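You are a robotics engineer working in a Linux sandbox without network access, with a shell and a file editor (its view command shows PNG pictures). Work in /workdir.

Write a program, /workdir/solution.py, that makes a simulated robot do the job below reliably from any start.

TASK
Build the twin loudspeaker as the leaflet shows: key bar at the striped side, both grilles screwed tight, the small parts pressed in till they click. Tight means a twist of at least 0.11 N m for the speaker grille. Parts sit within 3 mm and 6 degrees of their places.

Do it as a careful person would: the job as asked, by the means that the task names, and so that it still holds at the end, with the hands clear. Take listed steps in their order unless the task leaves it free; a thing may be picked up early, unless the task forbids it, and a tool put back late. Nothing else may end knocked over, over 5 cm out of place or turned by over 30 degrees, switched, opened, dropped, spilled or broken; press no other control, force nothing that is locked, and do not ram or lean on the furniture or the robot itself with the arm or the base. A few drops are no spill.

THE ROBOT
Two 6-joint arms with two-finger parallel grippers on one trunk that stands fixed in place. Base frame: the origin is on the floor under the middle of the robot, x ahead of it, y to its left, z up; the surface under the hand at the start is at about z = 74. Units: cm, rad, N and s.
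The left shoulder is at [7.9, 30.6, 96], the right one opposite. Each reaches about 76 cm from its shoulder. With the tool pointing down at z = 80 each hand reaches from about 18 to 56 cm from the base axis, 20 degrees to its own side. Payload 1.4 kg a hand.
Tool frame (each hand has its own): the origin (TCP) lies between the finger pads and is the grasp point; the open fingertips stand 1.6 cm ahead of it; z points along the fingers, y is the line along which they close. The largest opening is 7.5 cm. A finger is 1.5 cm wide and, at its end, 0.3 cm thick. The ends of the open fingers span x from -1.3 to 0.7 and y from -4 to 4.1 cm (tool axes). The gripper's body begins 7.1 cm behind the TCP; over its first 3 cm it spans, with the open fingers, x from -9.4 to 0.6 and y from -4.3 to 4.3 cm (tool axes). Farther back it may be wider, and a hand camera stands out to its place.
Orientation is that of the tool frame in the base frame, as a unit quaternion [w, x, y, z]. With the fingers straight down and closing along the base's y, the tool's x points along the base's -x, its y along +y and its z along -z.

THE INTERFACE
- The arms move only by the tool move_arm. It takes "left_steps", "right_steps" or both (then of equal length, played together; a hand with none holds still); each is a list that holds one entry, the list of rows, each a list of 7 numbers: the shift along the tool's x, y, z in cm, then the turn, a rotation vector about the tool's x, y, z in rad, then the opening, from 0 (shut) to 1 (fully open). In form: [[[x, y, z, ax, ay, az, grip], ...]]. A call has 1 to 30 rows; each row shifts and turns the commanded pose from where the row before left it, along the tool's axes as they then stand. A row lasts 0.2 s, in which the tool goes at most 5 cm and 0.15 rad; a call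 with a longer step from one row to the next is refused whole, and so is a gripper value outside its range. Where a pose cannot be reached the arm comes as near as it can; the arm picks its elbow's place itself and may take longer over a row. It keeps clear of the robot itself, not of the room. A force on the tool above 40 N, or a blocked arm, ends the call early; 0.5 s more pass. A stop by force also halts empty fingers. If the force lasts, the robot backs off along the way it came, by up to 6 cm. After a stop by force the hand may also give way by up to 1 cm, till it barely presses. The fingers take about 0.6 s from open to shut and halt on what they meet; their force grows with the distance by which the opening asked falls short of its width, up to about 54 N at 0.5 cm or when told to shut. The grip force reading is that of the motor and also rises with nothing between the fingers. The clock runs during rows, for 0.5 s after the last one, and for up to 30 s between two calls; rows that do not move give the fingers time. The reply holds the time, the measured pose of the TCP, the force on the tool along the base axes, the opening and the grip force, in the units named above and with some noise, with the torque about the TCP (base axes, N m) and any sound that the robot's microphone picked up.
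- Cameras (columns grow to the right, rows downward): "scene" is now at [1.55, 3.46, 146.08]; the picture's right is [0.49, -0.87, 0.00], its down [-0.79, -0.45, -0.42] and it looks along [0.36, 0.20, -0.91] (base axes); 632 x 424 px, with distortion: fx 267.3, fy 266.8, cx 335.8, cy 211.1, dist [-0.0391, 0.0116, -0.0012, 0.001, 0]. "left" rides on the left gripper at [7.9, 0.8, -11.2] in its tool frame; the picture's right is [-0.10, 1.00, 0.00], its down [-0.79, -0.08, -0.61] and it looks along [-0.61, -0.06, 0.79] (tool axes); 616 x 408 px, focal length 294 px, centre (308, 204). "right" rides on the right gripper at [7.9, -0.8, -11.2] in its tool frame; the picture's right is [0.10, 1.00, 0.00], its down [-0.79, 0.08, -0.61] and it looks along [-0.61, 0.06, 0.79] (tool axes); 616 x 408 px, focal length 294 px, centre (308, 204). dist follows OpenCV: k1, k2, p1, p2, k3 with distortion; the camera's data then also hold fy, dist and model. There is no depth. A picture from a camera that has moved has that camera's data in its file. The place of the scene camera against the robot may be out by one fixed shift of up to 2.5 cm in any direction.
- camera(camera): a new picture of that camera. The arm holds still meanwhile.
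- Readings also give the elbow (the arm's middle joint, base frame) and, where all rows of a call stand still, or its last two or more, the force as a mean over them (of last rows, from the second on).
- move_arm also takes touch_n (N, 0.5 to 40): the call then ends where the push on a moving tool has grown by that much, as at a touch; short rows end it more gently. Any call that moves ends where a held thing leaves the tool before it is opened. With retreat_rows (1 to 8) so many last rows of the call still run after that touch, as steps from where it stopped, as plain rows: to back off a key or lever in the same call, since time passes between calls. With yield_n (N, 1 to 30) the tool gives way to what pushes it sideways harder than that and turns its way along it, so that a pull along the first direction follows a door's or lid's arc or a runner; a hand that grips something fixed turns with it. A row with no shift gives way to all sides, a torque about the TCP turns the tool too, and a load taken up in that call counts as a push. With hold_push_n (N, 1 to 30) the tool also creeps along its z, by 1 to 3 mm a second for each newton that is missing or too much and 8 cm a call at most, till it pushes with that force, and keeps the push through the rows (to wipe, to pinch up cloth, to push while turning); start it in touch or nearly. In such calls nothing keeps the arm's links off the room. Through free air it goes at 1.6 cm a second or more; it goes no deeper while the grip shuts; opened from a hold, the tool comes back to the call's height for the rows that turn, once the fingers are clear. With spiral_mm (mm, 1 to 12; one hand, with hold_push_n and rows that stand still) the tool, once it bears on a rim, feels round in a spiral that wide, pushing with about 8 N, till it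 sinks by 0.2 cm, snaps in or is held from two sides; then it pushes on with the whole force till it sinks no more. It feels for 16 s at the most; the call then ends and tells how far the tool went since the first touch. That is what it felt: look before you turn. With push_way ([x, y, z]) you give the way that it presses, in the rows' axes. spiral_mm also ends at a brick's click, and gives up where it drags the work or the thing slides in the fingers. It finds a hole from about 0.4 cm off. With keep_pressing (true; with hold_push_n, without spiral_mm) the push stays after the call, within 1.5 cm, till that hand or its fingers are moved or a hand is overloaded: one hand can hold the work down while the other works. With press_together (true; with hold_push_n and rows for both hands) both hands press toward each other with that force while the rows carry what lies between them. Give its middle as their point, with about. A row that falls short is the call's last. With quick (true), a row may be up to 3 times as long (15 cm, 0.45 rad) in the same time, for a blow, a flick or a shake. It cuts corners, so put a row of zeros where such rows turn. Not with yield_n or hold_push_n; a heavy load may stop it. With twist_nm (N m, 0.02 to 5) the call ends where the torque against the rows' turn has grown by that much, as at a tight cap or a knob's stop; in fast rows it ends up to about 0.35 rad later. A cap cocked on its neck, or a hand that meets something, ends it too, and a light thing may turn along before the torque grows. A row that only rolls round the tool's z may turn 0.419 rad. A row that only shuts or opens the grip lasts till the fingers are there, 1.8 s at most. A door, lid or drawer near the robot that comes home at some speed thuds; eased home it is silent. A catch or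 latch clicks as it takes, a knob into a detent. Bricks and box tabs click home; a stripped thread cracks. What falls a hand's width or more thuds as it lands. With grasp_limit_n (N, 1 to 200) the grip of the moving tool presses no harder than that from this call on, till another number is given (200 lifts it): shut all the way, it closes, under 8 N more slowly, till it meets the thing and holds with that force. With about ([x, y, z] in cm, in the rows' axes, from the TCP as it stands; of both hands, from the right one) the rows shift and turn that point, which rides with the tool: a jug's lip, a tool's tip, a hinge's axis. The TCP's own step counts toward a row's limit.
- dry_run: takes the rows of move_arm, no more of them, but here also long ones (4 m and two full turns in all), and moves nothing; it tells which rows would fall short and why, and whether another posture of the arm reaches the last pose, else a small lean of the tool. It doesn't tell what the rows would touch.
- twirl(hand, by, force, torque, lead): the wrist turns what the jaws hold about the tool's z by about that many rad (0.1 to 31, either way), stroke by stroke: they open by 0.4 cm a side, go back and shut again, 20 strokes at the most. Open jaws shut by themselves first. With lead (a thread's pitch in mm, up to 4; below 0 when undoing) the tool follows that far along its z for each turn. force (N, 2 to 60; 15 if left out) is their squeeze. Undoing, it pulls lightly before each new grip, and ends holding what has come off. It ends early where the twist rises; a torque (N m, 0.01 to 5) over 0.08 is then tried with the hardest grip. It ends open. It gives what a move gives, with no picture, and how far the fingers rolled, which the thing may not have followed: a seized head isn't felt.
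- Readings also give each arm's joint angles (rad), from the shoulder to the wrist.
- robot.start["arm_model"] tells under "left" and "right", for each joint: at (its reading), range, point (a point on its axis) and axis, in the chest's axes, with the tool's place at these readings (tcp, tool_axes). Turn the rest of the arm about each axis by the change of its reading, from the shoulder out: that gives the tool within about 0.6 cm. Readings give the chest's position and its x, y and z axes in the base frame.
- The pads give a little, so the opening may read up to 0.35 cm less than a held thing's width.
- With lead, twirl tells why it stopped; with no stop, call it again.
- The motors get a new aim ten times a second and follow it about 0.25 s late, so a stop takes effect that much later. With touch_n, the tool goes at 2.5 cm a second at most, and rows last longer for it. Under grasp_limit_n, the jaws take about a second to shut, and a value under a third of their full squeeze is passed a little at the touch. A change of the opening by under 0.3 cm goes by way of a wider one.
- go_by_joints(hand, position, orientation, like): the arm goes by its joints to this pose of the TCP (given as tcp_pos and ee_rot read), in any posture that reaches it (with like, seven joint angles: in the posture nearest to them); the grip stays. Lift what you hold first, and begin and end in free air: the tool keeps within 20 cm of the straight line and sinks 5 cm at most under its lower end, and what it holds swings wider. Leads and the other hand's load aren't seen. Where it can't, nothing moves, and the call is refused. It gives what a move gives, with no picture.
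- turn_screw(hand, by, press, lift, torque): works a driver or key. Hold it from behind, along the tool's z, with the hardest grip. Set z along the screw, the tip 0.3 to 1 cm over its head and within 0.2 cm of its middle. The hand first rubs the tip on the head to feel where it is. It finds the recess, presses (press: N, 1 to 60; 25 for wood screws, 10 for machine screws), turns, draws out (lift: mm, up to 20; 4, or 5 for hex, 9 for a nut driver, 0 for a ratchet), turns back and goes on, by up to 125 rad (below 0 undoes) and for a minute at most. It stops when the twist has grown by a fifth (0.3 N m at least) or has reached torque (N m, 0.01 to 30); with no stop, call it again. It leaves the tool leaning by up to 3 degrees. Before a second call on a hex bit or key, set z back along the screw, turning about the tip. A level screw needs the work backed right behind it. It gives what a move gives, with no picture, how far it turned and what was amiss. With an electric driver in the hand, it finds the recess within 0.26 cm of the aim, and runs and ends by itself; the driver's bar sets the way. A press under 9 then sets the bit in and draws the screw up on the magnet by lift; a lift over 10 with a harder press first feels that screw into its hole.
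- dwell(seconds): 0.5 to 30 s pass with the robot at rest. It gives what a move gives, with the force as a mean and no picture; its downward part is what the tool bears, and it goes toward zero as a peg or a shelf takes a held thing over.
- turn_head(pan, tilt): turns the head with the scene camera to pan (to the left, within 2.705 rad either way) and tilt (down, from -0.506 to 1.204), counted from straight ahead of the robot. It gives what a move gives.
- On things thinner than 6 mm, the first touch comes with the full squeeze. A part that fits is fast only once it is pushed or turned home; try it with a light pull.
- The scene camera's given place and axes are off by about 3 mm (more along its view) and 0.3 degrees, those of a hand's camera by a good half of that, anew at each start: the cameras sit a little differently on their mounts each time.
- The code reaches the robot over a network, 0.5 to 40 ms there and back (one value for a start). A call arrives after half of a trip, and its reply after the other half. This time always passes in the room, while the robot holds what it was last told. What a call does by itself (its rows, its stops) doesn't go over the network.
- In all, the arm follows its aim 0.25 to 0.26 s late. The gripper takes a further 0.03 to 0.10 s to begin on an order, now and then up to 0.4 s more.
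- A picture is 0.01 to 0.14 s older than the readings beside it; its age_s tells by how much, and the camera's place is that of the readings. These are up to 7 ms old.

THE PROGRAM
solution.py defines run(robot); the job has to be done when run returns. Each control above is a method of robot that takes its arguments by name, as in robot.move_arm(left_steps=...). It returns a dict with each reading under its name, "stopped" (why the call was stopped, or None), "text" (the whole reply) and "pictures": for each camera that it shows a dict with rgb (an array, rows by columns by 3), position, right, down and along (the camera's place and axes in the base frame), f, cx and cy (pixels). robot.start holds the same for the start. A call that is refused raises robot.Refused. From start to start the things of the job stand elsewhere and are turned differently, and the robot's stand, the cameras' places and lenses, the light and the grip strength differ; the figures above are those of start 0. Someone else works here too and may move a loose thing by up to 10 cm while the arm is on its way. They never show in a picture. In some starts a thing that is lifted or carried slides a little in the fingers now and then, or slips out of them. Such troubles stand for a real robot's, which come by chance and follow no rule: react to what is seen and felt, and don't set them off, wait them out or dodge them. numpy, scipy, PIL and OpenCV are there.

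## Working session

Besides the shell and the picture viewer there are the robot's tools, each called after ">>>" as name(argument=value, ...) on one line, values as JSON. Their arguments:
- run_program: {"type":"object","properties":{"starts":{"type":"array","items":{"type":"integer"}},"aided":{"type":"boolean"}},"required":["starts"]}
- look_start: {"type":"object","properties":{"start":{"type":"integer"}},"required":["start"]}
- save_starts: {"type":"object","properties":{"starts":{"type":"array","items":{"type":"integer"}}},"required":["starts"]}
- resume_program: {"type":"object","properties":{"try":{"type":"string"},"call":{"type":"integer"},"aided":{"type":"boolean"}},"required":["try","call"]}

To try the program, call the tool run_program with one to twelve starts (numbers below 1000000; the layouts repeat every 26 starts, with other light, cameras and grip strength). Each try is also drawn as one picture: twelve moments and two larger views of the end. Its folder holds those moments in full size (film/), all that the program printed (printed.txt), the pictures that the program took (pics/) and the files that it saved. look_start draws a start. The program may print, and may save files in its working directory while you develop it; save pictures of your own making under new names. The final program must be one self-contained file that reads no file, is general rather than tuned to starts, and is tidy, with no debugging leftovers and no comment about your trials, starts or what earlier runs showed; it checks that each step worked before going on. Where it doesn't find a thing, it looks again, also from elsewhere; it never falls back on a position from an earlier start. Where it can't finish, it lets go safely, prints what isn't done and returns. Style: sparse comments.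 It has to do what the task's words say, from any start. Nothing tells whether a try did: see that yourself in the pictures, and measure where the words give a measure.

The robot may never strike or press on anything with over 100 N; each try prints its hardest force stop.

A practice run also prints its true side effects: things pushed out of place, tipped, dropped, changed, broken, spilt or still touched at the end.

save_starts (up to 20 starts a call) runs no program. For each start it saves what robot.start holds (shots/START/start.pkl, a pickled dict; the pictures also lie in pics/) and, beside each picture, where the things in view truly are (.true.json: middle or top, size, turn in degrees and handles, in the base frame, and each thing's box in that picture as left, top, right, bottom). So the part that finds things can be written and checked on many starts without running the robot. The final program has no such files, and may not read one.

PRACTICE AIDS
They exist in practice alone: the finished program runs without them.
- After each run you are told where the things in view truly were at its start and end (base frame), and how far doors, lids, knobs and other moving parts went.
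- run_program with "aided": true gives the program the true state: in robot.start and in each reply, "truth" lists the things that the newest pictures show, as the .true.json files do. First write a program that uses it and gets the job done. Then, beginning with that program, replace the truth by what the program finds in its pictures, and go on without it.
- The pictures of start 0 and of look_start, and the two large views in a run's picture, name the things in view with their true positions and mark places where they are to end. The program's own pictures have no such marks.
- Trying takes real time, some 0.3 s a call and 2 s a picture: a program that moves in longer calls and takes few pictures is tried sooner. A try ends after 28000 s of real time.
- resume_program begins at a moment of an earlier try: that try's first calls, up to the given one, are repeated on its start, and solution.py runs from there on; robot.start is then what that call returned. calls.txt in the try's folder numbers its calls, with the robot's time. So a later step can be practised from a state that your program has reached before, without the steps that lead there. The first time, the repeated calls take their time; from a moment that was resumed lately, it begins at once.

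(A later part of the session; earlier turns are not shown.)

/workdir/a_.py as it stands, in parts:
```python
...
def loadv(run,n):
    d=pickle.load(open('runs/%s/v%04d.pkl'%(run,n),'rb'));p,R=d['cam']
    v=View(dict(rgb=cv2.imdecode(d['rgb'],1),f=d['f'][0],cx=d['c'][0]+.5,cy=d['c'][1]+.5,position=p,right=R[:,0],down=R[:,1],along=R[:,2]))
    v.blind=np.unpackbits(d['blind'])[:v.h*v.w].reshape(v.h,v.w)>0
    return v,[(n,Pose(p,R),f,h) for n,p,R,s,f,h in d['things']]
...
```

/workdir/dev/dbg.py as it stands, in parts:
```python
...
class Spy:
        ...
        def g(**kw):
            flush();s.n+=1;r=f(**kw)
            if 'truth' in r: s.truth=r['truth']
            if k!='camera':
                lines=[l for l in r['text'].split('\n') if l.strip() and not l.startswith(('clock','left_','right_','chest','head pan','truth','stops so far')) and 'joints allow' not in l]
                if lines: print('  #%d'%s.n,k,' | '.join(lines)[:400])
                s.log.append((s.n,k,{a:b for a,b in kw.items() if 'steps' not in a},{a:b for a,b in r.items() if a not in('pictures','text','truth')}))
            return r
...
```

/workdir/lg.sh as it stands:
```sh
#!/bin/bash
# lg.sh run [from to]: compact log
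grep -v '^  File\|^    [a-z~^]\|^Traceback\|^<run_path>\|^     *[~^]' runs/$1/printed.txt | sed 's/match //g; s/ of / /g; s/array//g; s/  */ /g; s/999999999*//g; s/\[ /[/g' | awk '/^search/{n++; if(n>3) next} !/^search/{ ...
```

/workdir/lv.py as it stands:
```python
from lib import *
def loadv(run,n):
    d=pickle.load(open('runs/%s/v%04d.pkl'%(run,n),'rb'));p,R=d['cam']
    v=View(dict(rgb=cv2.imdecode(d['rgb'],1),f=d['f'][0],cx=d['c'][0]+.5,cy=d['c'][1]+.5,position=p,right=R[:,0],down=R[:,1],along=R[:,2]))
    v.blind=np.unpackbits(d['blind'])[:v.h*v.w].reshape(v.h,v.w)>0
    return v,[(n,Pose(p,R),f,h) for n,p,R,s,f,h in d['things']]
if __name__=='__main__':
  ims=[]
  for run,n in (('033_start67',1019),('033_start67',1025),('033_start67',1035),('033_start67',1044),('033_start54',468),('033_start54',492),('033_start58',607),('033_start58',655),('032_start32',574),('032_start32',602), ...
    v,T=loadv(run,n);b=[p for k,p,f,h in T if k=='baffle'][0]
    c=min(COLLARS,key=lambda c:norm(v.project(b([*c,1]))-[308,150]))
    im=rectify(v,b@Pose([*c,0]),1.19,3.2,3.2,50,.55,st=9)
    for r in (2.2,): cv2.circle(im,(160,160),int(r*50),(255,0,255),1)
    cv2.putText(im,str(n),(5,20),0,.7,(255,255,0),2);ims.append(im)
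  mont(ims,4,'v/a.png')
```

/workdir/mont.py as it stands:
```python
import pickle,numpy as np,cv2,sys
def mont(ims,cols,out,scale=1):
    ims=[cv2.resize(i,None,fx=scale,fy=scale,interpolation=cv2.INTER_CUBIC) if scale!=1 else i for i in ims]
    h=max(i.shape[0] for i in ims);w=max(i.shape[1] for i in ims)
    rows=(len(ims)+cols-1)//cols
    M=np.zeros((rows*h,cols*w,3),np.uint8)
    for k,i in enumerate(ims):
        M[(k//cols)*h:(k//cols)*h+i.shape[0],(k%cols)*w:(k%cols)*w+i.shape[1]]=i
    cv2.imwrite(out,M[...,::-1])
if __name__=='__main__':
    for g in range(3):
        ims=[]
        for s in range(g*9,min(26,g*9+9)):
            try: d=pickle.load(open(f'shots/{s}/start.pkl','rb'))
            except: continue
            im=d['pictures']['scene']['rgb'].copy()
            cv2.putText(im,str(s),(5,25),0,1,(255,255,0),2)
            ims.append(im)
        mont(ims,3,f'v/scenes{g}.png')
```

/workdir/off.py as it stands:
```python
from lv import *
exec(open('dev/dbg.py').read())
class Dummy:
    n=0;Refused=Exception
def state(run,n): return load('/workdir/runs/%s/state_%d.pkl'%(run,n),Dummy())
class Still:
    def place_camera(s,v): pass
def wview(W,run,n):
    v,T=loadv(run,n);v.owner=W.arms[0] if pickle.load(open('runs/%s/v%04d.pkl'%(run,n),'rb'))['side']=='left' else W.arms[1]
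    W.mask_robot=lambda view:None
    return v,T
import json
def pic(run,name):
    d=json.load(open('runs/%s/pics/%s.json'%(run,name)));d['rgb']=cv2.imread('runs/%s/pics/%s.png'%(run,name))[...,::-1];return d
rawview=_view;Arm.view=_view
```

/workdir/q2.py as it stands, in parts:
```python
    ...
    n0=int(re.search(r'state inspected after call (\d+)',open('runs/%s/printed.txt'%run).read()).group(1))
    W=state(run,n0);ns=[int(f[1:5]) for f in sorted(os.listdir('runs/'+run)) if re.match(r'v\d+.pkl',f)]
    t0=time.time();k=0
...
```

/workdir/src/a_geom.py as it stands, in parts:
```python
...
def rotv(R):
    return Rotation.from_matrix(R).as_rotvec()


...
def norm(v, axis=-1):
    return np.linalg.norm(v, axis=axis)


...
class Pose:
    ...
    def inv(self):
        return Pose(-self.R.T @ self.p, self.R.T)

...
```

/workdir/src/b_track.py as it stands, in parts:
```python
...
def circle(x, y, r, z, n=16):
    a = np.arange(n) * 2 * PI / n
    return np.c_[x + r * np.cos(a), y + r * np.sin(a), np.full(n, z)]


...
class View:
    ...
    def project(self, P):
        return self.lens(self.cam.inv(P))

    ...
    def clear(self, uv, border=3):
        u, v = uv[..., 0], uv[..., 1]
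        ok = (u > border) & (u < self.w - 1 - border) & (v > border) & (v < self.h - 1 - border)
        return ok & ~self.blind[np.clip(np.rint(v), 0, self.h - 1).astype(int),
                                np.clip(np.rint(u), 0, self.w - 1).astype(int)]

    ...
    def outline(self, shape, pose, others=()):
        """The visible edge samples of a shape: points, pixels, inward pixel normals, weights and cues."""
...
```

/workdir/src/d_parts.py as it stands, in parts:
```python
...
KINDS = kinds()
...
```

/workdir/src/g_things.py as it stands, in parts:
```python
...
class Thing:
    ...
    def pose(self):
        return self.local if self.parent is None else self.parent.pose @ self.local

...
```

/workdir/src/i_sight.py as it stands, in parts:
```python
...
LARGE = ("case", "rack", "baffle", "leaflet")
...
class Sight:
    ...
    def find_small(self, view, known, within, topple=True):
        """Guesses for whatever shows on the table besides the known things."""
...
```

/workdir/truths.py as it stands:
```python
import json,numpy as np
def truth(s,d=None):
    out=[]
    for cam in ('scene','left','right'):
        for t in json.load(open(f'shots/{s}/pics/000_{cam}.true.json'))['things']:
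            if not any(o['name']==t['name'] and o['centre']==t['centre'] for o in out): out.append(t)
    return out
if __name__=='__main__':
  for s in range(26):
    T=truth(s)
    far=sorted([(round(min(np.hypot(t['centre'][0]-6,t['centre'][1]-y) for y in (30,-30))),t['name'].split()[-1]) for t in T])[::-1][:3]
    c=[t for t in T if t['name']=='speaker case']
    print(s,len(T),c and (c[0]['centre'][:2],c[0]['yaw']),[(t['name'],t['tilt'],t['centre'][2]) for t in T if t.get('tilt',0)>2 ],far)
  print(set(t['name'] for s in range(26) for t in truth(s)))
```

```bash
cd /workdir && cat ov.py zo.py zz.py
```

```text
import sys,glob,cv2,numpy as np
from mont import mont
d=glob.glob('runs/'+sys.argv[1])[0]
fs=[]
for a in sys.argv[2:]:
    if '-' in a:
        lo,hi=map(int,a.split('-'));fs+=[f for f in sorted(glob.glob(d+'/o*.jpg')) if lo<=int(f[-8:-4])<=hi]
    else: fs.append(d+'/o%04d.jpg'%int(a))
ims=[cv2.imread(f)[...,::-1] for f in fs]
n=len(ims);cols=1 if n==1 else 2 if n<=6 else 3
mont(ims,cols,'v/a.png',1 if n<=6 else 0.7)
print(n)
# zoomed crops around the fingertips: zo.py run n n ...
import sys,glob,cv2,numpy as np,pickle
from mont import mont
ns=[];import os;D=int(os.environ.get('D',0))
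for a in sys.argv[1:]:
    if 'start' in a: d=glob.glob('runs/'+a)[0]
    elif '-' in a:
        lo,hi=map(int,a.split('-'));ns+=[(d,n) for n in sorted(int(f[-8:-4]) for f in glob.glob(d+'/o*.jpg')) if lo<=n<=hi]
    else: ns.append((d,min((int(f[-8:-4]) for f in glob.glob(d+'/o*.jpg')),key=lambda n:abs(n-int(a)))))
ims=[]
for d,n in ns:
    raw=cv2.imdecode(pickle.load(open(d+'/v%04d.pkl'%n,'rb'))['rgb'],1)[:300][::-1,::-1]
    raw=(255*(raw/255.)**.75).astype(np.uint8);o=cv2.imread(d+'/o%04d.jpg'%n)[...,::-1]
    a=cv2.resize(raw[70+D:200+D,243:373],None,fx=2.4,fy=2.4,interpolation=cv2.INTER_CUBIC);b=cv2.resize(o[105+D*3//2:300+D*3//2,364:559],None,fx=1.6,fy=1.6,interpolation=cv2.INTER_CUBIC)
    im=np.vstack([a,b]);cv2.putText(im,str(n),(5,20),0,.7,(255,255,0),2);ims.append(im)
mont(ims,6 if len(ims)>6 else len(ims),'v/a.png')
# zz.py run x0 y0 x1 y1 (flipped picture px) n n n : raw and overlay crops
import sys,glob,cv2,numpy as np,pickle
from mont import mont
d=glob.glob('runs/'+sys.argv[1])[0];x0,y0,x1,y1=map(int,sys.argv[2:6]);ims=[];k=min(380/(x1-x0),420/(y1-y0))
for a in sys.argv[6:]:
    n=min((int(f[-8:-4]) for f in glob.glob(d+'/o*.jpg')),key=lambda n:abs(n-int(a)))
    raw=cv2.imdecode(pickle.load(open(d+'/v%04d.pkl'%n,'rb'))['rgb'],1)[:300][::-1,::-1]
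    raw=(255*(raw/255.)**.75).astype(np.uint8);o=cv2.imread(d+'/o%04d.jpg'%n)[...,::-1]
    a=cv2.resize(raw[y0:y1,x0:x1],None,fx=k,fy=k,interpolation=cv2.INTER_CUBIC);b=cv2.resize(o[y0*3//2:y1*3//2,x0*3//2:x1*3//2],a.shape[1::-1],interpolation=cv2.INTER_CUBIC)
    im=np.vstack([a,b]);cv2.putText(im,str(n),(5,20),0,.7,(255,255,0),2);ims.append(im)
mont(ims,min(len(ims),6),'v/a.png')
```

```bash
cd /workdir && python ov.py 036_start39 143 147 218 469 474 482
```

```text
6
```

View /workdir/v/a.png

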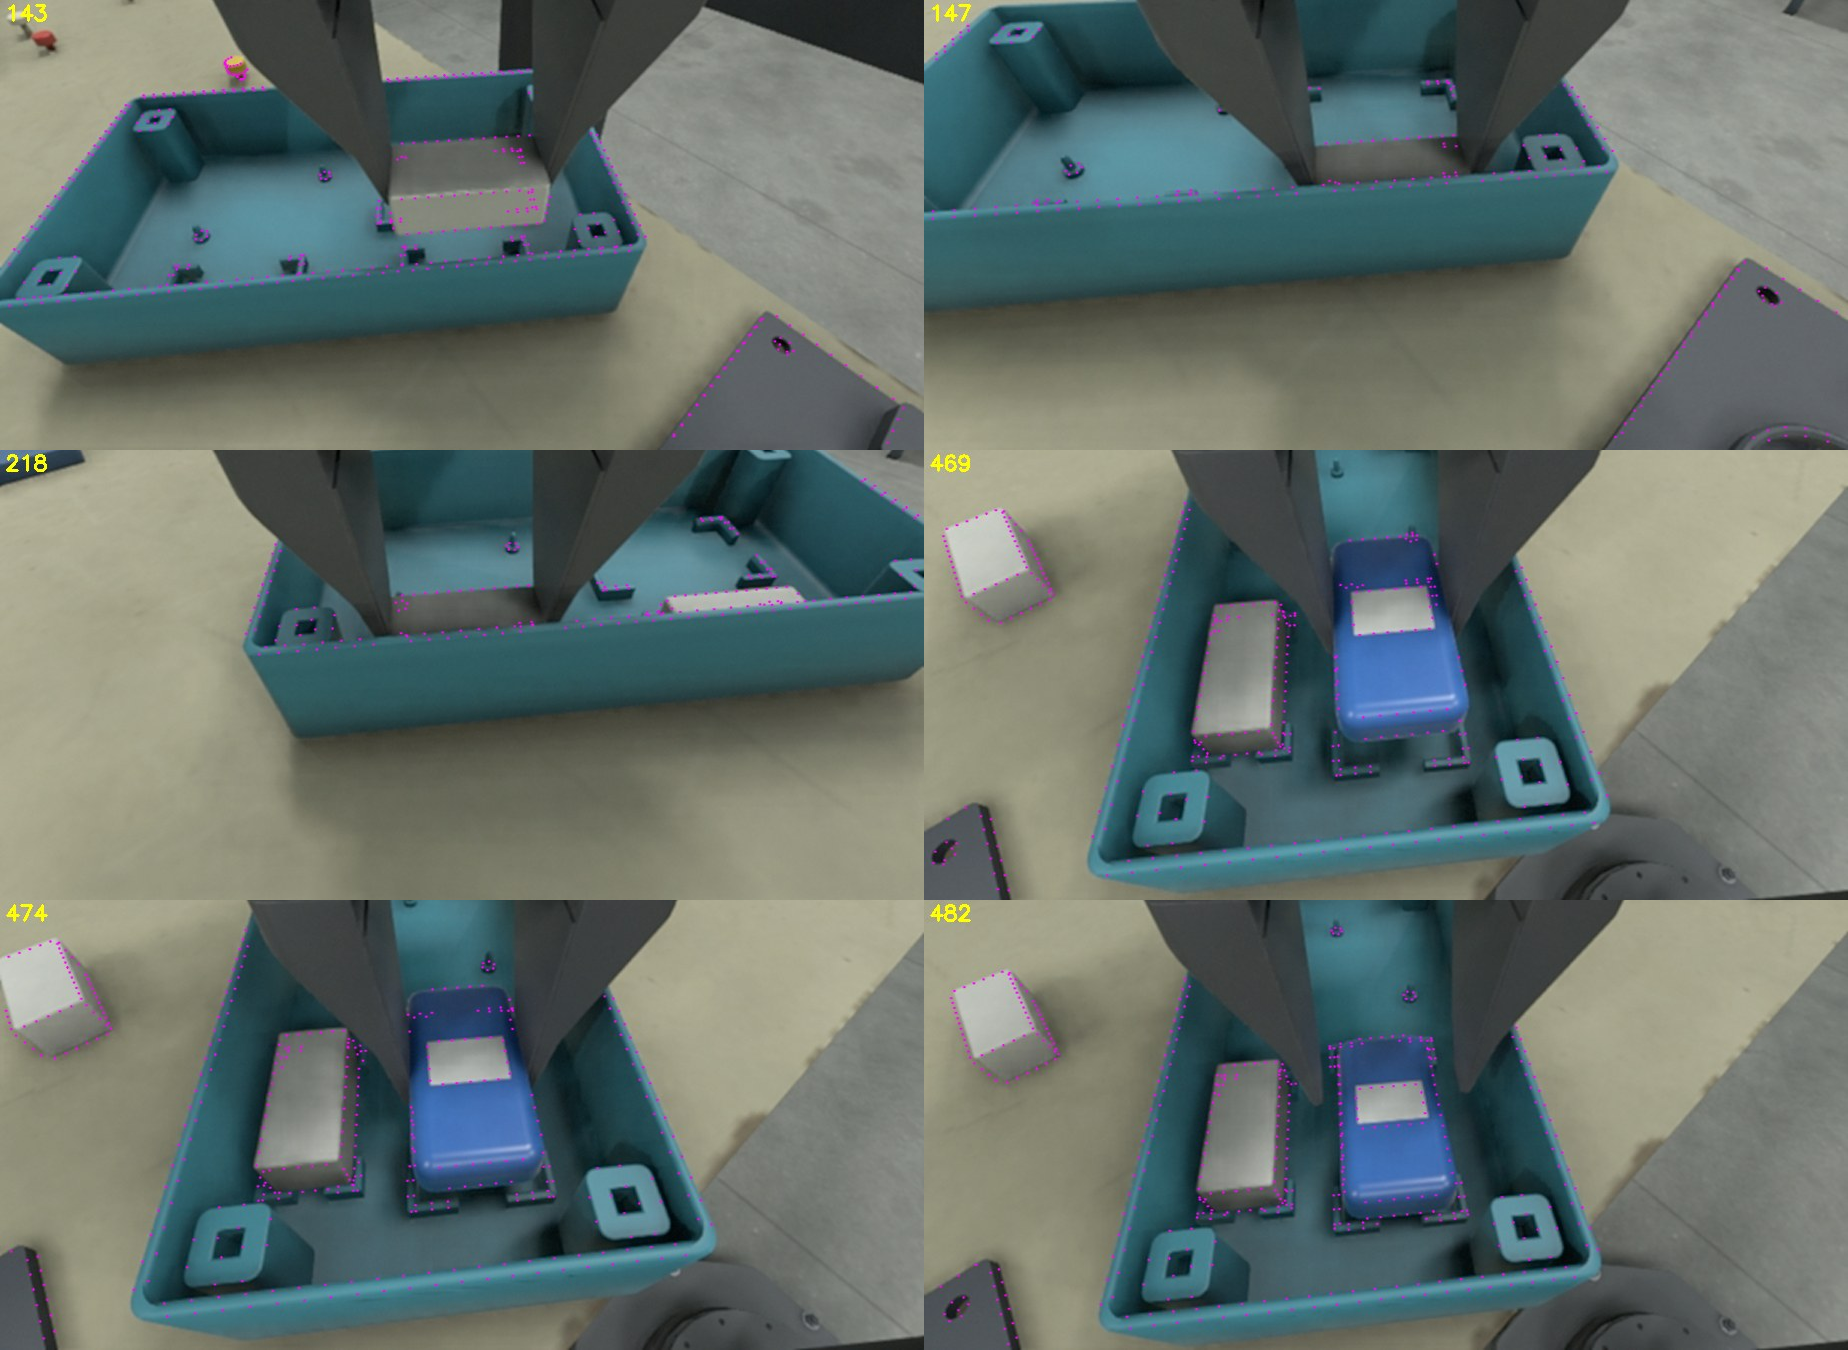

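```bash
cd /workdir && for r in runs/03[0-6]*; do W=200 ./lg.sh ${r#runs/} | awk '/^fit battery/{p=1} p&&/aligned|lowered|down|seated|fit|bore/{print} /state battery/{p=0}' | sed 's/hosts.*seated//; s/to [0-9.]* / /' | tr '\n' ' '; echo; done | cut -c1-420; python - <<'EOF'
from truths import *
for t in truth(0): print(t['name'],t.get('size'))
EOF
python zz.py 036_start39 240 30 400 210 469 474 482
```

```text
fit battery at 53.0, 59.9 left pitch 26 cost 1.3 short 0.1  aligned [0.33 -0.81 9.73] [-0.35 0.07 -0.4 ] 817  lowered [0.92 0.13 1.55] [0.01 -0.09 -0.3 ]  818  bore 3 [0.52 0.19 1.35] [-1.1 0.1 2.7] 819  ? [0.72 68, 0.66 62] [2, 3] [([-0.4, 2.5, -1. , -5.3, 0. , -0.2]), ([-0.4, 2.2, -1. , -0.1, -0. , 0.2])] 824 
fit battery at 34.0, -42.0 right pitch 10 cost 0.5 short 0.0  aligned [0.28 1.15 11.06] [0.13 -0.14 0.19] 350  lowered [-0.02 0.03 0.96] [-0.28 0.08 0.27]  351  down [-0.1 0.16 0.8 ] [-0.31 0.09 0.29] 352  bore 3 [-0.34 -0.01 0.76] [-2. -2.3 4.4] 353  ? [0.64 138, 0.60 137] [0, 2] [([-1.5, 0.7, -0.5, 0.9, 1.1, -0.1]), ([-1.1, 0.6, -0.1, 0.2, 0.4, 0.1])] 358 
fit battery at 62.9, 24.3 left pitch 26 cost 1.5 short 0.1  aligned [0.44 -0.27 10.26] [0. 0.22 -0.25] 447  lowered [-1.78 -0.63 3.97] [-0.08 0.99 -0.29]  448  bore 3 [-2. -0.53 3.86] [-0.6 0.1 3.8] 449  ? [0.62 110, 0.62 110] [1, 2] [([-1.1, -1.9, -0.7, -0.1, 0.4, 0.1]), ([-1. , -1.7, -0.6, -0. , 0.1, 0.3])] 454 
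fit battery at 40.9, 41.5 left pitch 10 cost 0.3 short 0.0  aligned [0.8 -0.48 10.15] [-0.58 -0.07 0.23] 383  lowered [-0.04 0.5 1.03] [-0.21 0.26 0.27]  384  down [0.32 0.63 0.82] [-0.26 0.21 0.27] 385  bore 3 [0.06 0.93 0.63] [-0.9 0.3 3. ] 386  ? [0.55 136, 0.52 136] [0, 1] [([-1.5, -0.6, -0.9, -1.4, -0.2, -0.1]), ([-1. , -0.3, -0.1, -0. , -0. , -0.3])] 391 

fit battery at 47.4, 25.8 left pitch 10 cost 0.3 short 0.0  aligned [-0.73 1.11 10.74] [0.34 -0.12 -0.25] 598  lowered [0.39 -0.32 1.54] [0.28 -0.12 -0.25]  599  down [0.44 -0.55 1.3 ] [0.24 -0.14 -0.24] 600  bore 3 [0.36 -0.41 1.13] [-0.5 1.2 2.8] 601  ? [0.69 136, 0.65 136] [1, 2] [([2.7, 0. , -2.2, 1.3, 0.1, -0. ]), ([1.5, -0.1, -0.8, 0.1, 0.2, -0.5])] 606 
fit battery at 36.2, 36.0 left pitch 10 cost 0.1 short 0.0  aligned [-0.83 0.85 10.34] [0.14 0.44 0.09] 197  lowered [-2.62 1.34 6.85] [0.22 0.96 0.09]  198  aligned [0.54 -0.07 11. ] [-0.08 0.08 -0.03] 204  lowered [-0.18 0.22 0.68] [0.07 0.53 -0.04]  205  down [-0.21 0.24 0.49] [0.07 0.54 -0.04] 206  bore 3 [-0.35 0.57 0.28] [0.2 0.1 2.5] 207  ? [0.63 136, 0.59 136] [1, 1] [([-2. , -0.1, -2.1, -0.4, 0.2, -0.7]), ([
fit battery at 33.8, 40.1 left pitch 10 cost 0.2 short 0.0  aligned [0.2 -0.77 9.99] [0.03 0. -0.12] 278  lowered [-0.21 0. 0.8 ] [0.25 0.13 -0.14]  279  down [-0.34 -0.04 0.53] [0.26 0.14 -0.16] 280  bore 3 [-0.46 0.12 0.28] [-1. 1.1 3.5] 281  ? [0.57 160, 0.55 160] [0, 2] [([-1.1, -0.2, 0.4, 0.7, -0. , -0. ]), ([-1. , -0.3, 0.4, 0.2, -0. , -0.1])] 286 
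fit battery at 34.3, 46.2 left pitch 10 cost 0.1 short 0.0  aligned [0.43 -0.62 9.76] [0.47 -0.24 0.07] 262  lowered [0.76 0.21 0.61] [0.88 -0.07 0.13]  263  down [0.73 0.26 0.52] [0.88 -0.06 0.14] 264  bore 3 [0.49 0.42 0.4 ] [-1.8 0.9 3.6] 265  ? [0.62 137, 0.61 137] [0, 2] [([1.4, -0.1, -0.8, -0.1, 0.1, -1.2]), ([1.4, -0.1, -0.8, 0. , 0.1, -1. ])] 270 
fit battery at 34.4, 46.1 left pitch 10 cost 0.1 short 0.0  aligned [0.31 -0.4 10.72] [-0.35 -0.37 -0.08] 223  lowered [0.83 0.22 0.84] [0.07 -0.15 -0.03]  224  down [0.85 0.04 0.6 ] [0.07 -0.15 -0.03] 225  bore 3 [1.02 -0.08 0.68] [-0.6 1. 4. ] 226  ? [0.61 137, 0.60 137] [0, 2] [([1.7, 0. , -0.6, -0. , 0.3, -0. ]), ([1.7, 0.1, -0.6, -0. , 0.1, 0.1])] 231 
fit battery at 48.4, 25.5 left pitch 10 cost 0.3 short 0.0  aligned [-0.57 0.88 10.11] [0.04 0. -0.02] 201  lowered [1.29 -0.59 1.48] [-0.1 -0.18 -0.04]  202  down [1.24 -0.55 1.01] [-0.09 -0.17 -0.09] 203  bore 3 [1.39 -0.36 1.18] [1.2 0.5 1.9] 204  ? [0.58 137, 0.60 137] [1, 2] [([2.2, -0.6, -0.7, 0.5, -0.3, 0. ]), ([1.7, -0.7, -0.3, 0.1, 0. , -0.1])] 209 
fit battery at 36.1, 36.1 left pitch 10 cost 0.1 short 0.0  aligned [-0.77 0.25 9.99] [0.09 -0.19 -0.14] 200  lowered [0.07 0.14 0.77] [0.2 -0.09 -0.14]  201  down [0.35 0.21 0.66] [0.16 -0.14 -0.1 ] 202  bore 3 [0.27 0.11 0.55] [1.6 -0.2 3.4] 203  ? [0.52 137, 0.51 136] [0, 1] [([-1. , 0.5, 0.4, 1.2, 1.1, -1. ]), ([-0.6, 0.2, 0.2, 0.1, 0. , -0.8])] 208 
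fit battery at 34.0, 42.1 left pitch 10 cost 0.2 short 0.0  aligned [0.57 -0.5 10.34] [-0.23 -0.16 -0.05] 217  lowered [-0.19 0.11 0.49] [0.11 0.22 -0.07]  218  down [-0.24 0.26 0.2 ] [0.13 0.25 -0.07] 219  bore 3 [-0.33 0.11 0.29] [1.8 -0.7 3.5] 220  ? [0.65 136, 0.62 136] [0, 1] [([1.5, 0.3, -1.6, 1.1, 0. , 0.5]), ([0.9, 0.2, -0.8, 0.1, 0.1, 0.3])] 225 


fit battery at 58.9, 15.2 left pitch 18 cost 0.9 short 0.0  aligned [1.09 0.59 10.12] [-0.11 -0.18 0. ] 298  lowered [0.91 -0.7 1.31] [-0.4 0.28 -0.05]  299  down [0.48 -0.58 0.72] [-0.37 0.38 -0.04] 300  bore 3 [0.49 -0.38 -0.09] [0.4 -0.2 2.5] 301  ? [0.69 133, 0.65 134] [0, 1] [([1.1, 0.8, -0.7, 1.1, 0.4, 0.5]), ([0.9, 0.6, -0.5, 0.2, 0.3, 0.2])] 306 
fit battery at 48.2, 26.0 left pitch 10 cost 0.2 short 0.0  aligned [-0.85 0.92 9.87] [0.25 0.11 -0.05] 356  lowered [-0.34 0.34 0.76] [0.35 0.18 -0.06]  357  down [-0.36 -0.31 0.73] [0.26 0.11 -0.12] 358  bore 3 [-0.32 -0.14 0.55] [2.7 -3.5 3.3] 359  ? [0.63 161, 0.61 161] [0, 1] [([1.2, 0.3, 1.4, 0.4, -1.1, -0.1]), ([0.6, 0.2, 1. , 0.1, -0.2, -0.2])] 364 
fit battery at 68.8, 47.3 left pitch 40 cost 5.2 short 0.0  aligned [0.45 0.58 10.63] [-0.17 -0.15 0.04] 204  lowered [0.89 -1.31 3.32] [-0.73 0.01 -0.2 ]  205  down [0.42 -2.14 3.18] [-1.02 0.03 -0.34] 206  bore 3 [-0.25 -1.89 3.15] [-0.4 1.2 5.3] 207  ? [0.69 63, 0.69 63] [0, 3] [([-0.6, 0.9, 1.2, -0.5, -0.1, -0.1]), ([-0.6, 0.6, 1.1, -0.4, -0. , -0.2])] 212 
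fit battery at 56.9, 46.0 left pitch 0 cost 1.0 short 0.0  aligned [-0.12 0.7 9.95] [-0.1 -0.3 -0.05] 474  lowered [-1.08 0.27 5.36] [-0.21 -0. -0.02]  475  down [-1.09 0.04 1.6 ] [-0.05 0.31 0.19] 476  bore 3 [-1.14 -0.12 1.86] [-1.4 1.3 3.7] 477  ? [0.57 138, 0.51 138] [1, 4] [([-0.8, -0.6, 2.5, -0.3, 3.4, -0.5]), ([1.3, -0.7, 0.6, 0.2, 0.4, -0.5])] 482 
speaker case [22.6, 11.6, 5.0]
battery pack [7.0, 3.7, 1.8]
damping pad [5.0, 2.4, 2.0]
damping pad [5.0, 2.4, 2.0]
baffle plate [21.9, 10.9, 1.4]
speaker driver [4.4, 4.4, 3.0]
speaker driver [4.4, 4.4, 3.0]
radio module [1.8, 2.6, 1.4]
push rivet [1.4, 1.4, 2.0]
push rivet [1.4, 1.4, 2.0]
push rivet [1.4, 1.4, 2.0]
speaker grille [5.9, 5.9, 1.2]
speaker grille [5.9, 5.9, 1.2]
tweeter [2.7, 2.7, 2.2]
bass tube [2.7, 2.7, 3.4]
red button [1.4, 1.4, 1.6]
```

View /workdir/v/a.png

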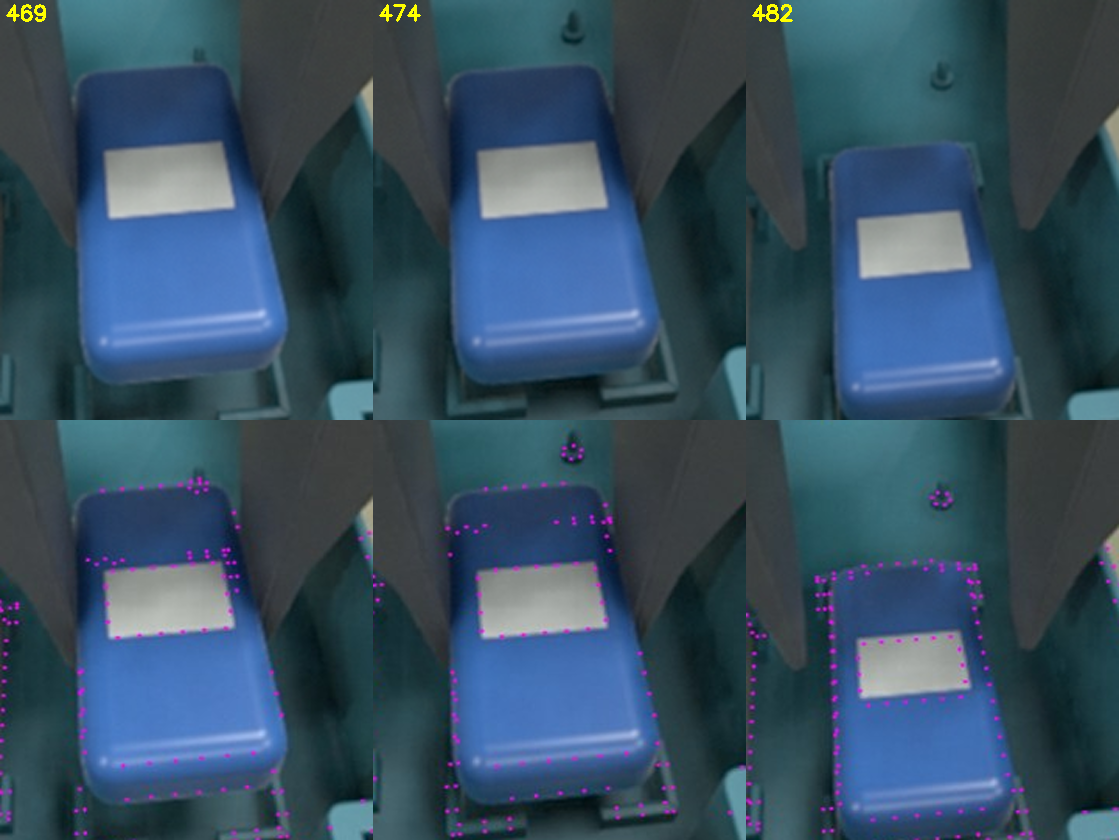

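```bash
cd /workdir && W=190 ./lg.sh 036_start27 | awk '/state driver/{p=1} p{print; n++} n>24{exit}'; sed -n '760,803p' runs/036_start27/calls.txt | cut -c1-200; python ov.py 036_start27 745-803
```

```text
== state driver after call 738 real 1100 s, cpu 116
shift driver at 71.7, -43.5 right pitch 46 [42. -54. 74.] tilt 0
 grip miss [0.87 -0.21 -0.44] width 4.28 4.4 22.5 749
 held 0.68 110 0 [2.15 -0.01 3.33] [0.15 1.43 -22.13] 753
 set down [-0.89 0.52 0.01] [0.18 0.15 -0.08]
fit driver at 42.1, -54.1 right pitch 10 cost 0.4 short 0.3
 grip miss [-0.44 -0.62 1.18] width 4.28 4.4 22.4 770
 #772 move_arm stopped in row 8 (right hand): the held thing left the tool; the commanded pose is now the measured one
Looking for the driver again.
 772
search ['driver'] [66. 0. 74.8] 5.23
search ['driver'] [36. 39. 74.8] 4.58
search ['driver'] [78. 33. 74.8] 4.26
   (+3 searches)
fit driver at 42.4, -52.5 right pitch 10 cost 0.4 short 0.3
 grip miss [-1.33 -0.48 -0.3 ] width 4.31 4.4 22.3 799
 #801 move_arm stopped in row 8 (right hand): the held thing left the tool; the commanded pose is now the measured one
Looking for the driver again.
 801
search ['driver'] [48. -42. 74.8] 3.54
shift driver at 38.3, -52.2 right pitch 10 [32. -4. 77.] tilt 180
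 grip miss [1.13 0.74 1.05] width 4.29 4.4 21.9 813
 held 0.64 116 1 [-0.12 0.02 -1.16] [138.11 114.97 -1.7 ] 817
 set down [-0.65 0.64 -0.84] [-0.06 0.14 0.06]
shift driver at 31.9, -3.9 left pitch 10 [48. 32. 77.] tilt 180
760 1119.3 s move_arm
761 1120.4 s move_arm
762 1120.4 s camera
763 1123.3 s move_arm
764 1124.0 s go_by_joints
765 1124.0 s camera
766 1125.1 s move_arm
767 1125.8 s move_arm
768 1126.7 s move_arm
769 1126.7 s camera
770 1129.5 s move_arm
771 1131.3 s move_arm
772 1133.3 s move_arm
773 1134.4 s move_arm
774 1137.5 s move_arm
775 1137.6 s camera
776 1145.4 s move_arm
777 1146.1 s move_arm
778 1148.9 s move_arm
779 1148.9 s camera
780 1155.0 s move_arm
781 1155.0 s camera
782 1161.3 s move_arm
783 1161.3 s camera
784 1164.9 s move_arm
785 1165.0 s camera
786 1174.1 s move_arm
787 1174.8 s go_by_joints
788 1181.4 s move_arm
789 1187.9 s move_arm
790 1191.2 s move_arm
791 1191.3 s camera
792 1193.2 s move_arm
793 1194.0 s go_by_joints
794 1194.0 s camera
795 1195.0 s move_arm
796 1195.8 s move_arm
797 1196.5 s move_arm
798 1196.5 s camera
799 1199.6 s move_arm
800 1201.3 s move_arm
801 1203.5 s move_arm
802 1204.6 s move_arm
803 1205.8 s move_arm
13
```

View /workdir/v/a.png

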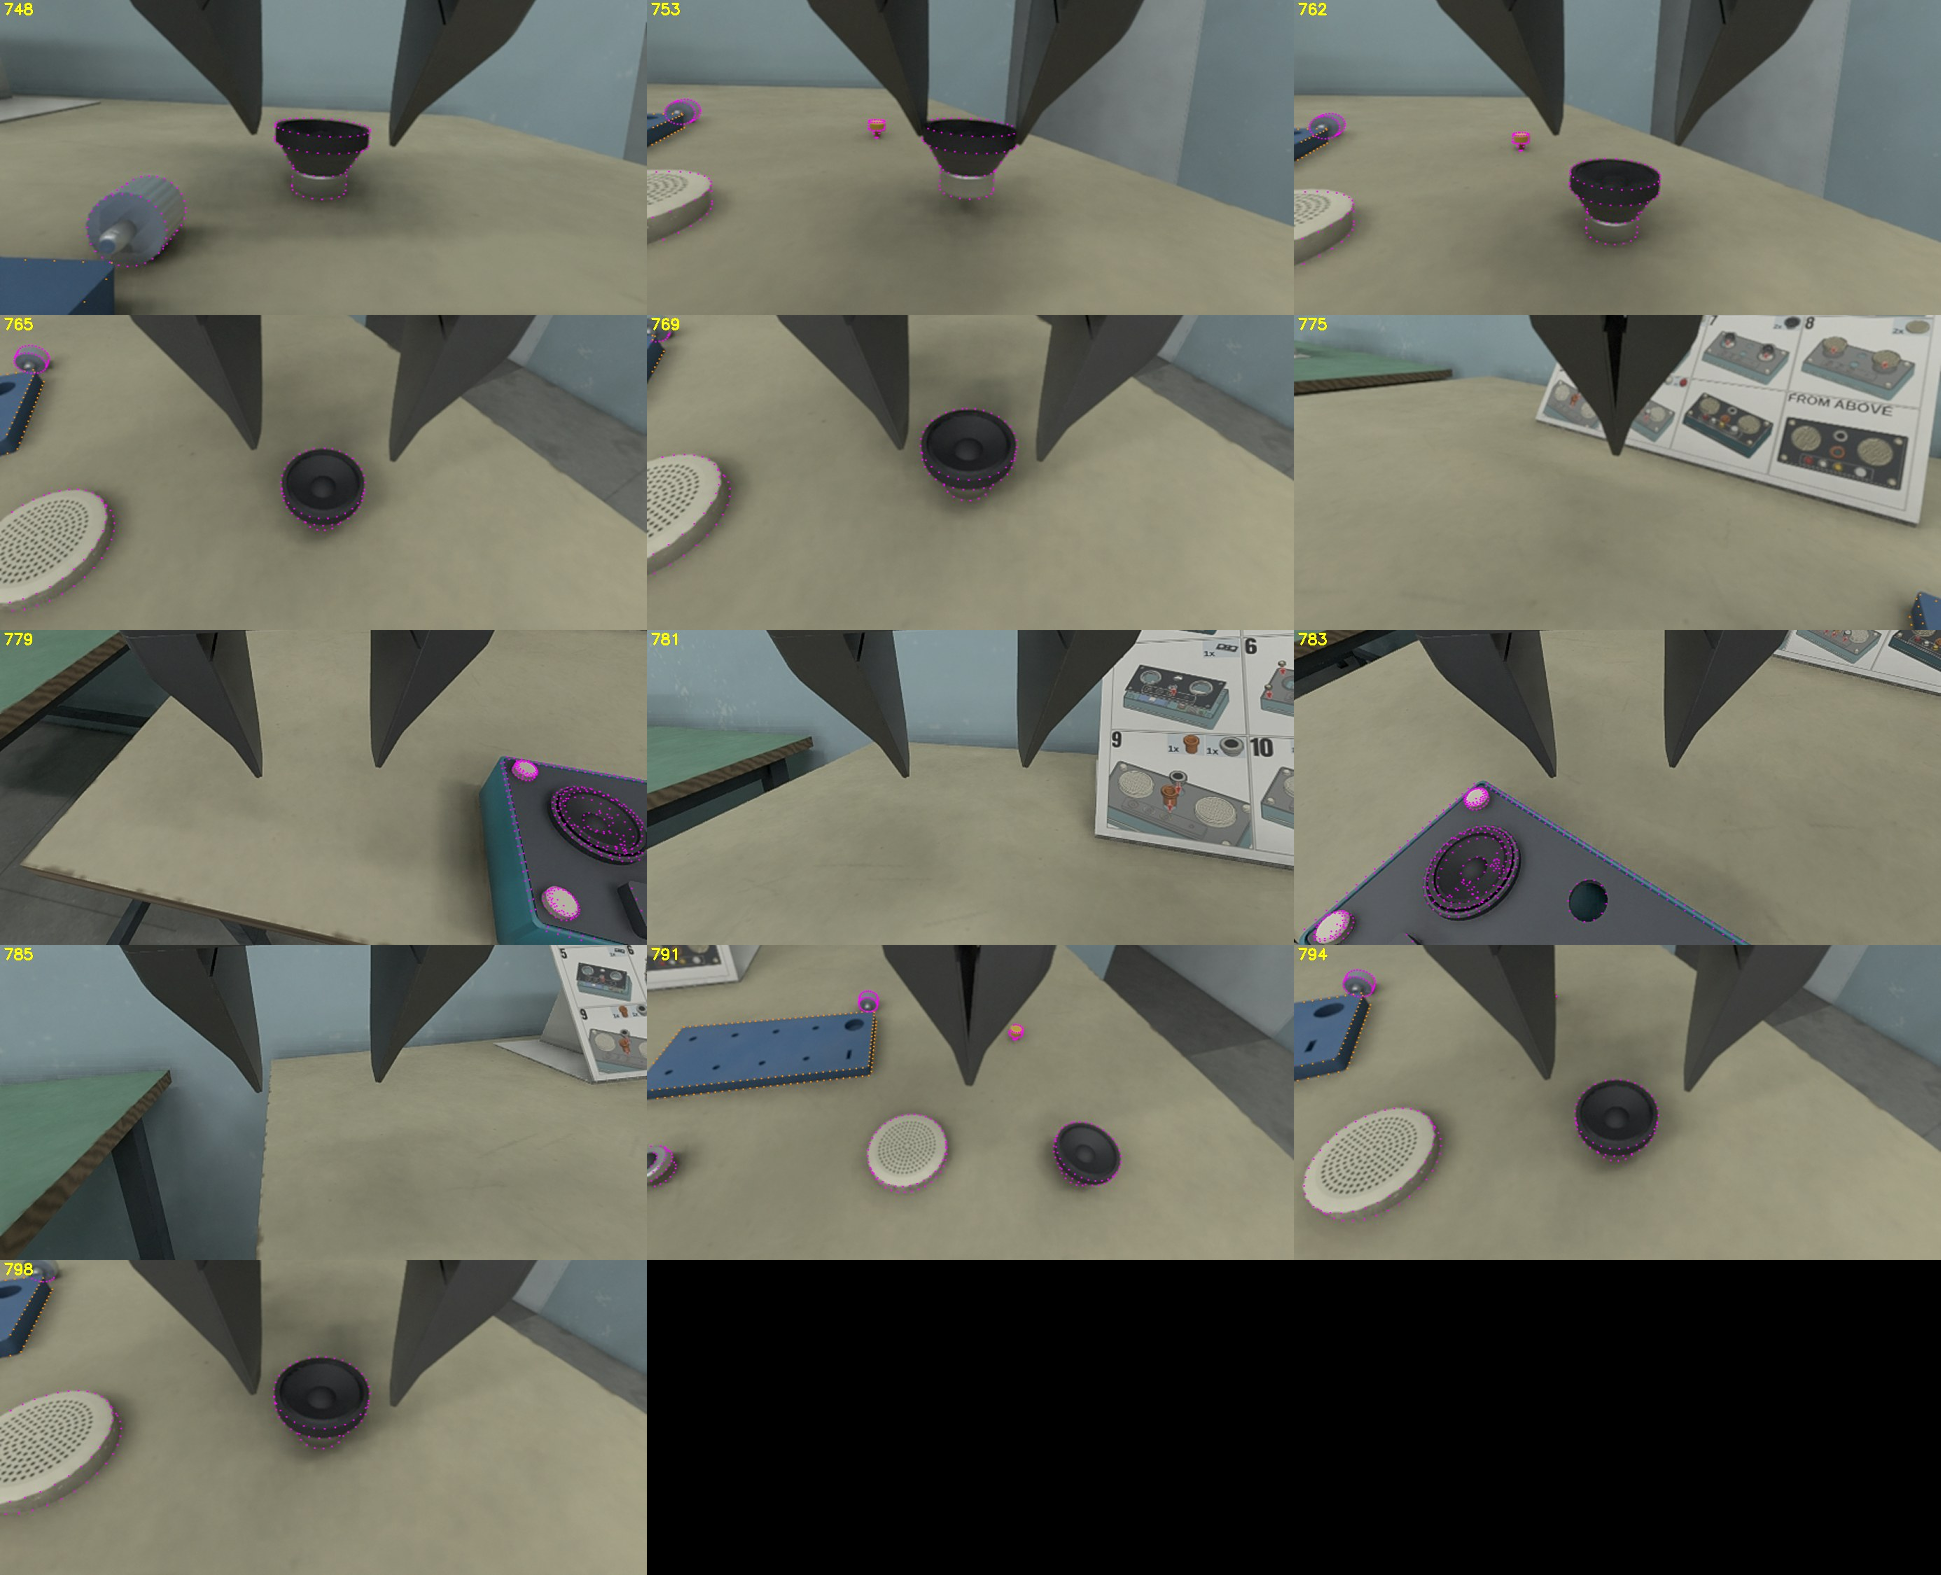

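```bash
cd /workdir && cat > seen.py <<'EOF'
# seen.py run x y z [a b]: crops of all views that show a point
from off import *
import os,re
run=sys.argv[1];P=np.array([float(a) for a in sys.argv[2:5]]);lo,hi=(int(sys.argv[5]),int(sys.argv[6])) if len(sys.argv)>5 else (0,9999)
ns=[int(f[1:5]) for f in sorted(os.listdir('runs/'+run)) if re.match(r'v\d+.pkl',f)]
ims=[]
for n in [n for n in ns if lo<=n<=hi]:
    v,T=loadv(run,n);Q=v.cam.inv(P)
    if Q[2]>5 and norm(Q)<float(os.environ.get('FAR',45)) and v.clear(v.project(P),3):
        u,w=v.project(P);h=max(int(4*294/Q[2]),20)
        im=cv2.getRectSubPix((255*(v.rgb/255.)**.75).astype(np.uint8),(2*h,2*h),(u,w))[::-1,::-1]
        im=cv2.resize(im,(240,240),interpolation=cv2.INTER_CUBIC)
        for k,p,f,hd in T:
            if k!='leaflet' and norm(p.p-P)<7:
                for x in v.outline(KINDS[k].shape,p)[1][::2]: cv2.circle(im,tuple(np.rint((120-(x-[u,w])*120/h)*8).astype(int)),5,(255,0,255),-1,cv2.LINE_AA,3)
        cv2.putText(im,'%d d%.0f'%(n,norm(Q)),(5,20),0,.6,(255,255,0),2);ims.append(im)
print(len(ims));k=max(1,-(-len(ims)//24));mont(ims[::k],6,'v/a.png')
EOF
python seen.py 036_start30 70.7 -18.4 75 0 1105;  W=190 ./lg.sh 036_start30 1 12
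```

```text
51
bearings True 2 39
search ['tweeter'] [30. 33. 74.8] 4.69
search ['tweeter'] [30. -39. 74.8] 4.64
search ['tweeter'] [75. -45. 74.8] 3.70
   (+10 searches)
[leaflet at 83.2, 23.3, case at 54.6, 13.9, rack at 53.9, -10.1, baffle at 45.6, 40.3, pad at 54.5, 67.8, amplifier at 35.5, 60.4, battery at 71.5, 51.8, pad at 65.2, 35.3, red at 38.4, 13.2
{'tweeter': -1} []
== state inspected after call 161 real 460 s, cpu 158
case to [30. 2. 74.] 96.97107508128397 [driver at 28.2, 10.1, driver at 27.9, -9.4] cost 7.6
shift driver at 28.2, 10.1 left pitch 10 [36. 24. 74.] tilt 0
 grip miss [-0.68 0.08 0.08] width 4.26 4.4 20.7 170
 held 0.93 85 0 [0.62 0. 4.08] [0.3 0.18 30.49] 174
```

View /workdir/v/a.png

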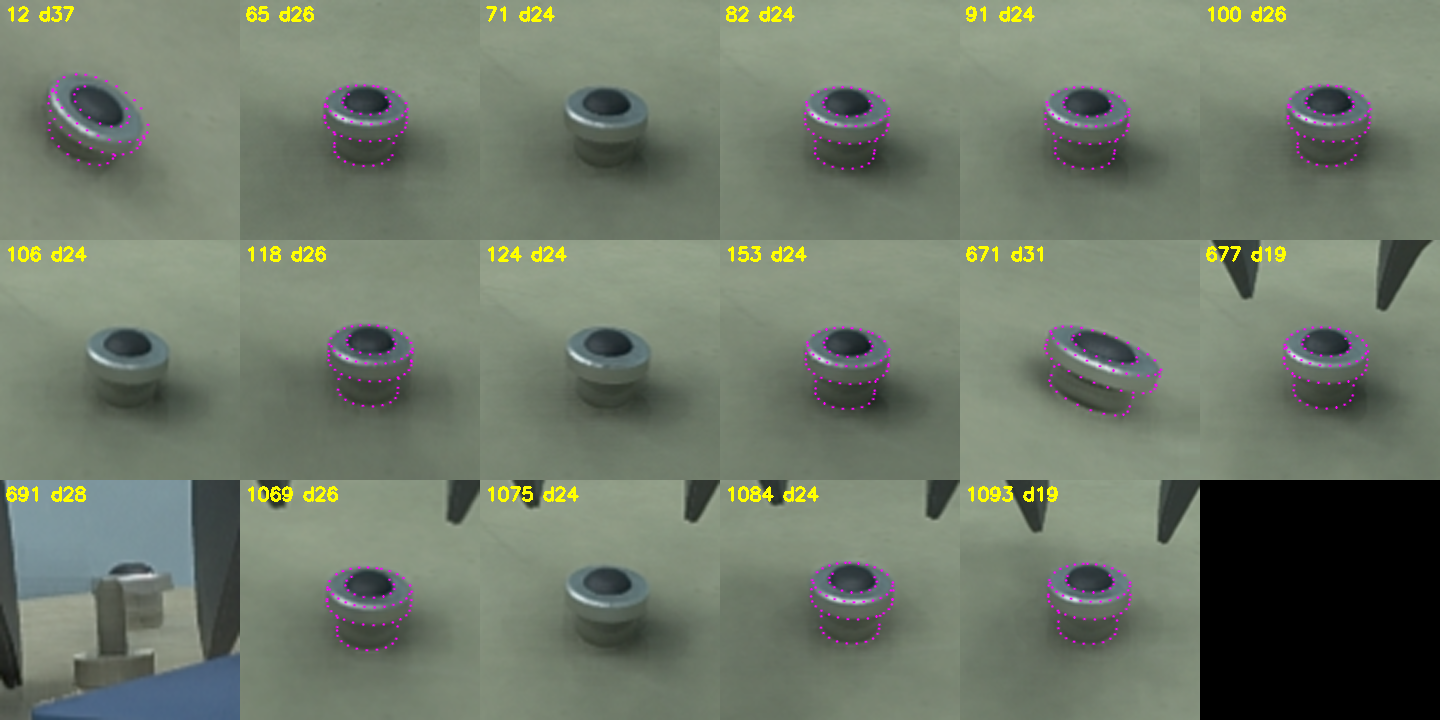

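```bash
cd /workdir && cat > q2.py <<'EOF'
from off import *
def look(run,st,ns,P):
    W=state(run,st)
    for n in ns:
        v,T=wview(W,run,n)
        known=[t for t in W.things if t.name in LARGE or norm(t.centre-P)>5]
        G=W.find_small(v,known,40)
        print(n,[(g.name,g.pose.p[:2].round(1),round(np.degrees(g.pose.tilt)),'m%.2f sh%.2f sc%.0f sup%.0f seen%.1f'%(g.match,g.share,g.score,g.support,g.seen)) for g in G if norm(g.pose.p-P)<5])
if __name__=='__main__':
    look('036_start30',161,[65,71,82,91,100,153],np.array([70.7,-18.4,75]))
    for k,K in KINDS.items(): print(k,K.centre,[np.degrees(rotv(R)).round() for R in K.rests[1:]])
EOF
python q2.py | sed 's/array//g'; python seen.py 036_start35 36.1 -17.1 74.6 0 200
```

```text
65 [('tweeter', ([ 70.7, -18.6]), 0, 'm0.77 sh0.18 sc136 sup35 seen1.0')]
71 [('tweeter', ([ 70.7, -18.6]), 0, 'm0.77 sh0.18 sc172 sup39 seen1.0')]
82 [('tweeter', ([ 70.6, -18.7]), 0, 'm0.75 sh0.23 sc213 sup38 seen1.0')]
91 [('tweeter', ([ 70.6, -18.7]), 0, 'm0.74 sh0.19 sc179 sup38 seen1.0')]
100 [('tweeter', ([ 70.7, -18.7]), 0, 'm0.78 sh0.22 sc164 sup36 seen1.0')]
153 [('tweeter', ([ 70.6, -18.7]), 0, 'm0.75 sh0.25 sc230 sup38 seen1.0')]
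case [0.   0.   1.19] [([90.,  0.,  0.]), ([180.,   0.,   0.]), ([ 0., 90.,  0.]), ([  0., 180.,   0.])]
rack [0.   0.   0.58] [([90.,  0.,  0.]), ([180.,   0.,   0.]), ([ 0., 90.,  0.]), ([  0., 180.,   0.])]
leaflet [11.    0.    8.17] [([90.,  0.,  0.]), ([180.,   0.,   0.]), ([ 0., 96.,  0.])]
baffle [-0.   -0.53  0.44] [([  0., 180.,   0.])]
pad [-0.  0.  1.] [([90.,  0.,  0.]), ([180.,   0.,   0.]), ([ 0., 90.,  0.]), ([  0., 180.,   0.])]
battery [0.   0.   0.91] [([90.,  0.,  0.]), ([180.,   0.,   0.]), ([ 0., 90.,  0.]), ([  0., 180.,   0.])]
amplifier [ 0.28 -0.05  0.48] [([112.,   0.,   0.]), ([180.,   0.,   0.]), ([  0., 180.,   0.])]
radio [-0.    0.    0.92] [([40.,  0.,  0.]), ([106.,   0.,   0.]), ([180.,   0.,   0.]), ([ 0., 38.,  0.]), ([  0., 100.,   0.]), ([  0., 180.,   0.])]
rivet [-0.   -0.    1.38] [([74.,  0.,  0.]), ([90.,  0.,  0.]), ([180.,   0.,   0.])]
driver [-0.  -0.   1.8] [([68.,  0.,  0.]), ([180.,   0.,   0.])]
grille [-0.    0.    0.54] [([90.,  0.,  0.]), ([180.,   0.,   0.])]
tube [-0.   -0.    1.86] [([82.,  0.,  0.]), ([180.,   0.,   0.])]
tweeter [-0.   -0.    1.08] [([72.,  0.,  0.]), ([164.,   0.,   0.])]
knob [-0.    0.    1.43] [([46.,  0.,  0.]), ([90.,  0.,  0.]), ([180.,   0.,   0.])]
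yellow [-0.    0.    1.06] [([64.,  0.,  0.]), ([90.,  0.,  0.]), ([180.,   0.,   0.])]
white [-0.    0.    1.06] [([64.,  0.,  0.]), ([90.,  0.,  0.]), ([180.,   0.,   0.])]
red [-0.    0.    1.06] [([64.,  0.,  0.]), ([90.,  0.,  0.]), ([180.,   0.,   0.])]
6
```

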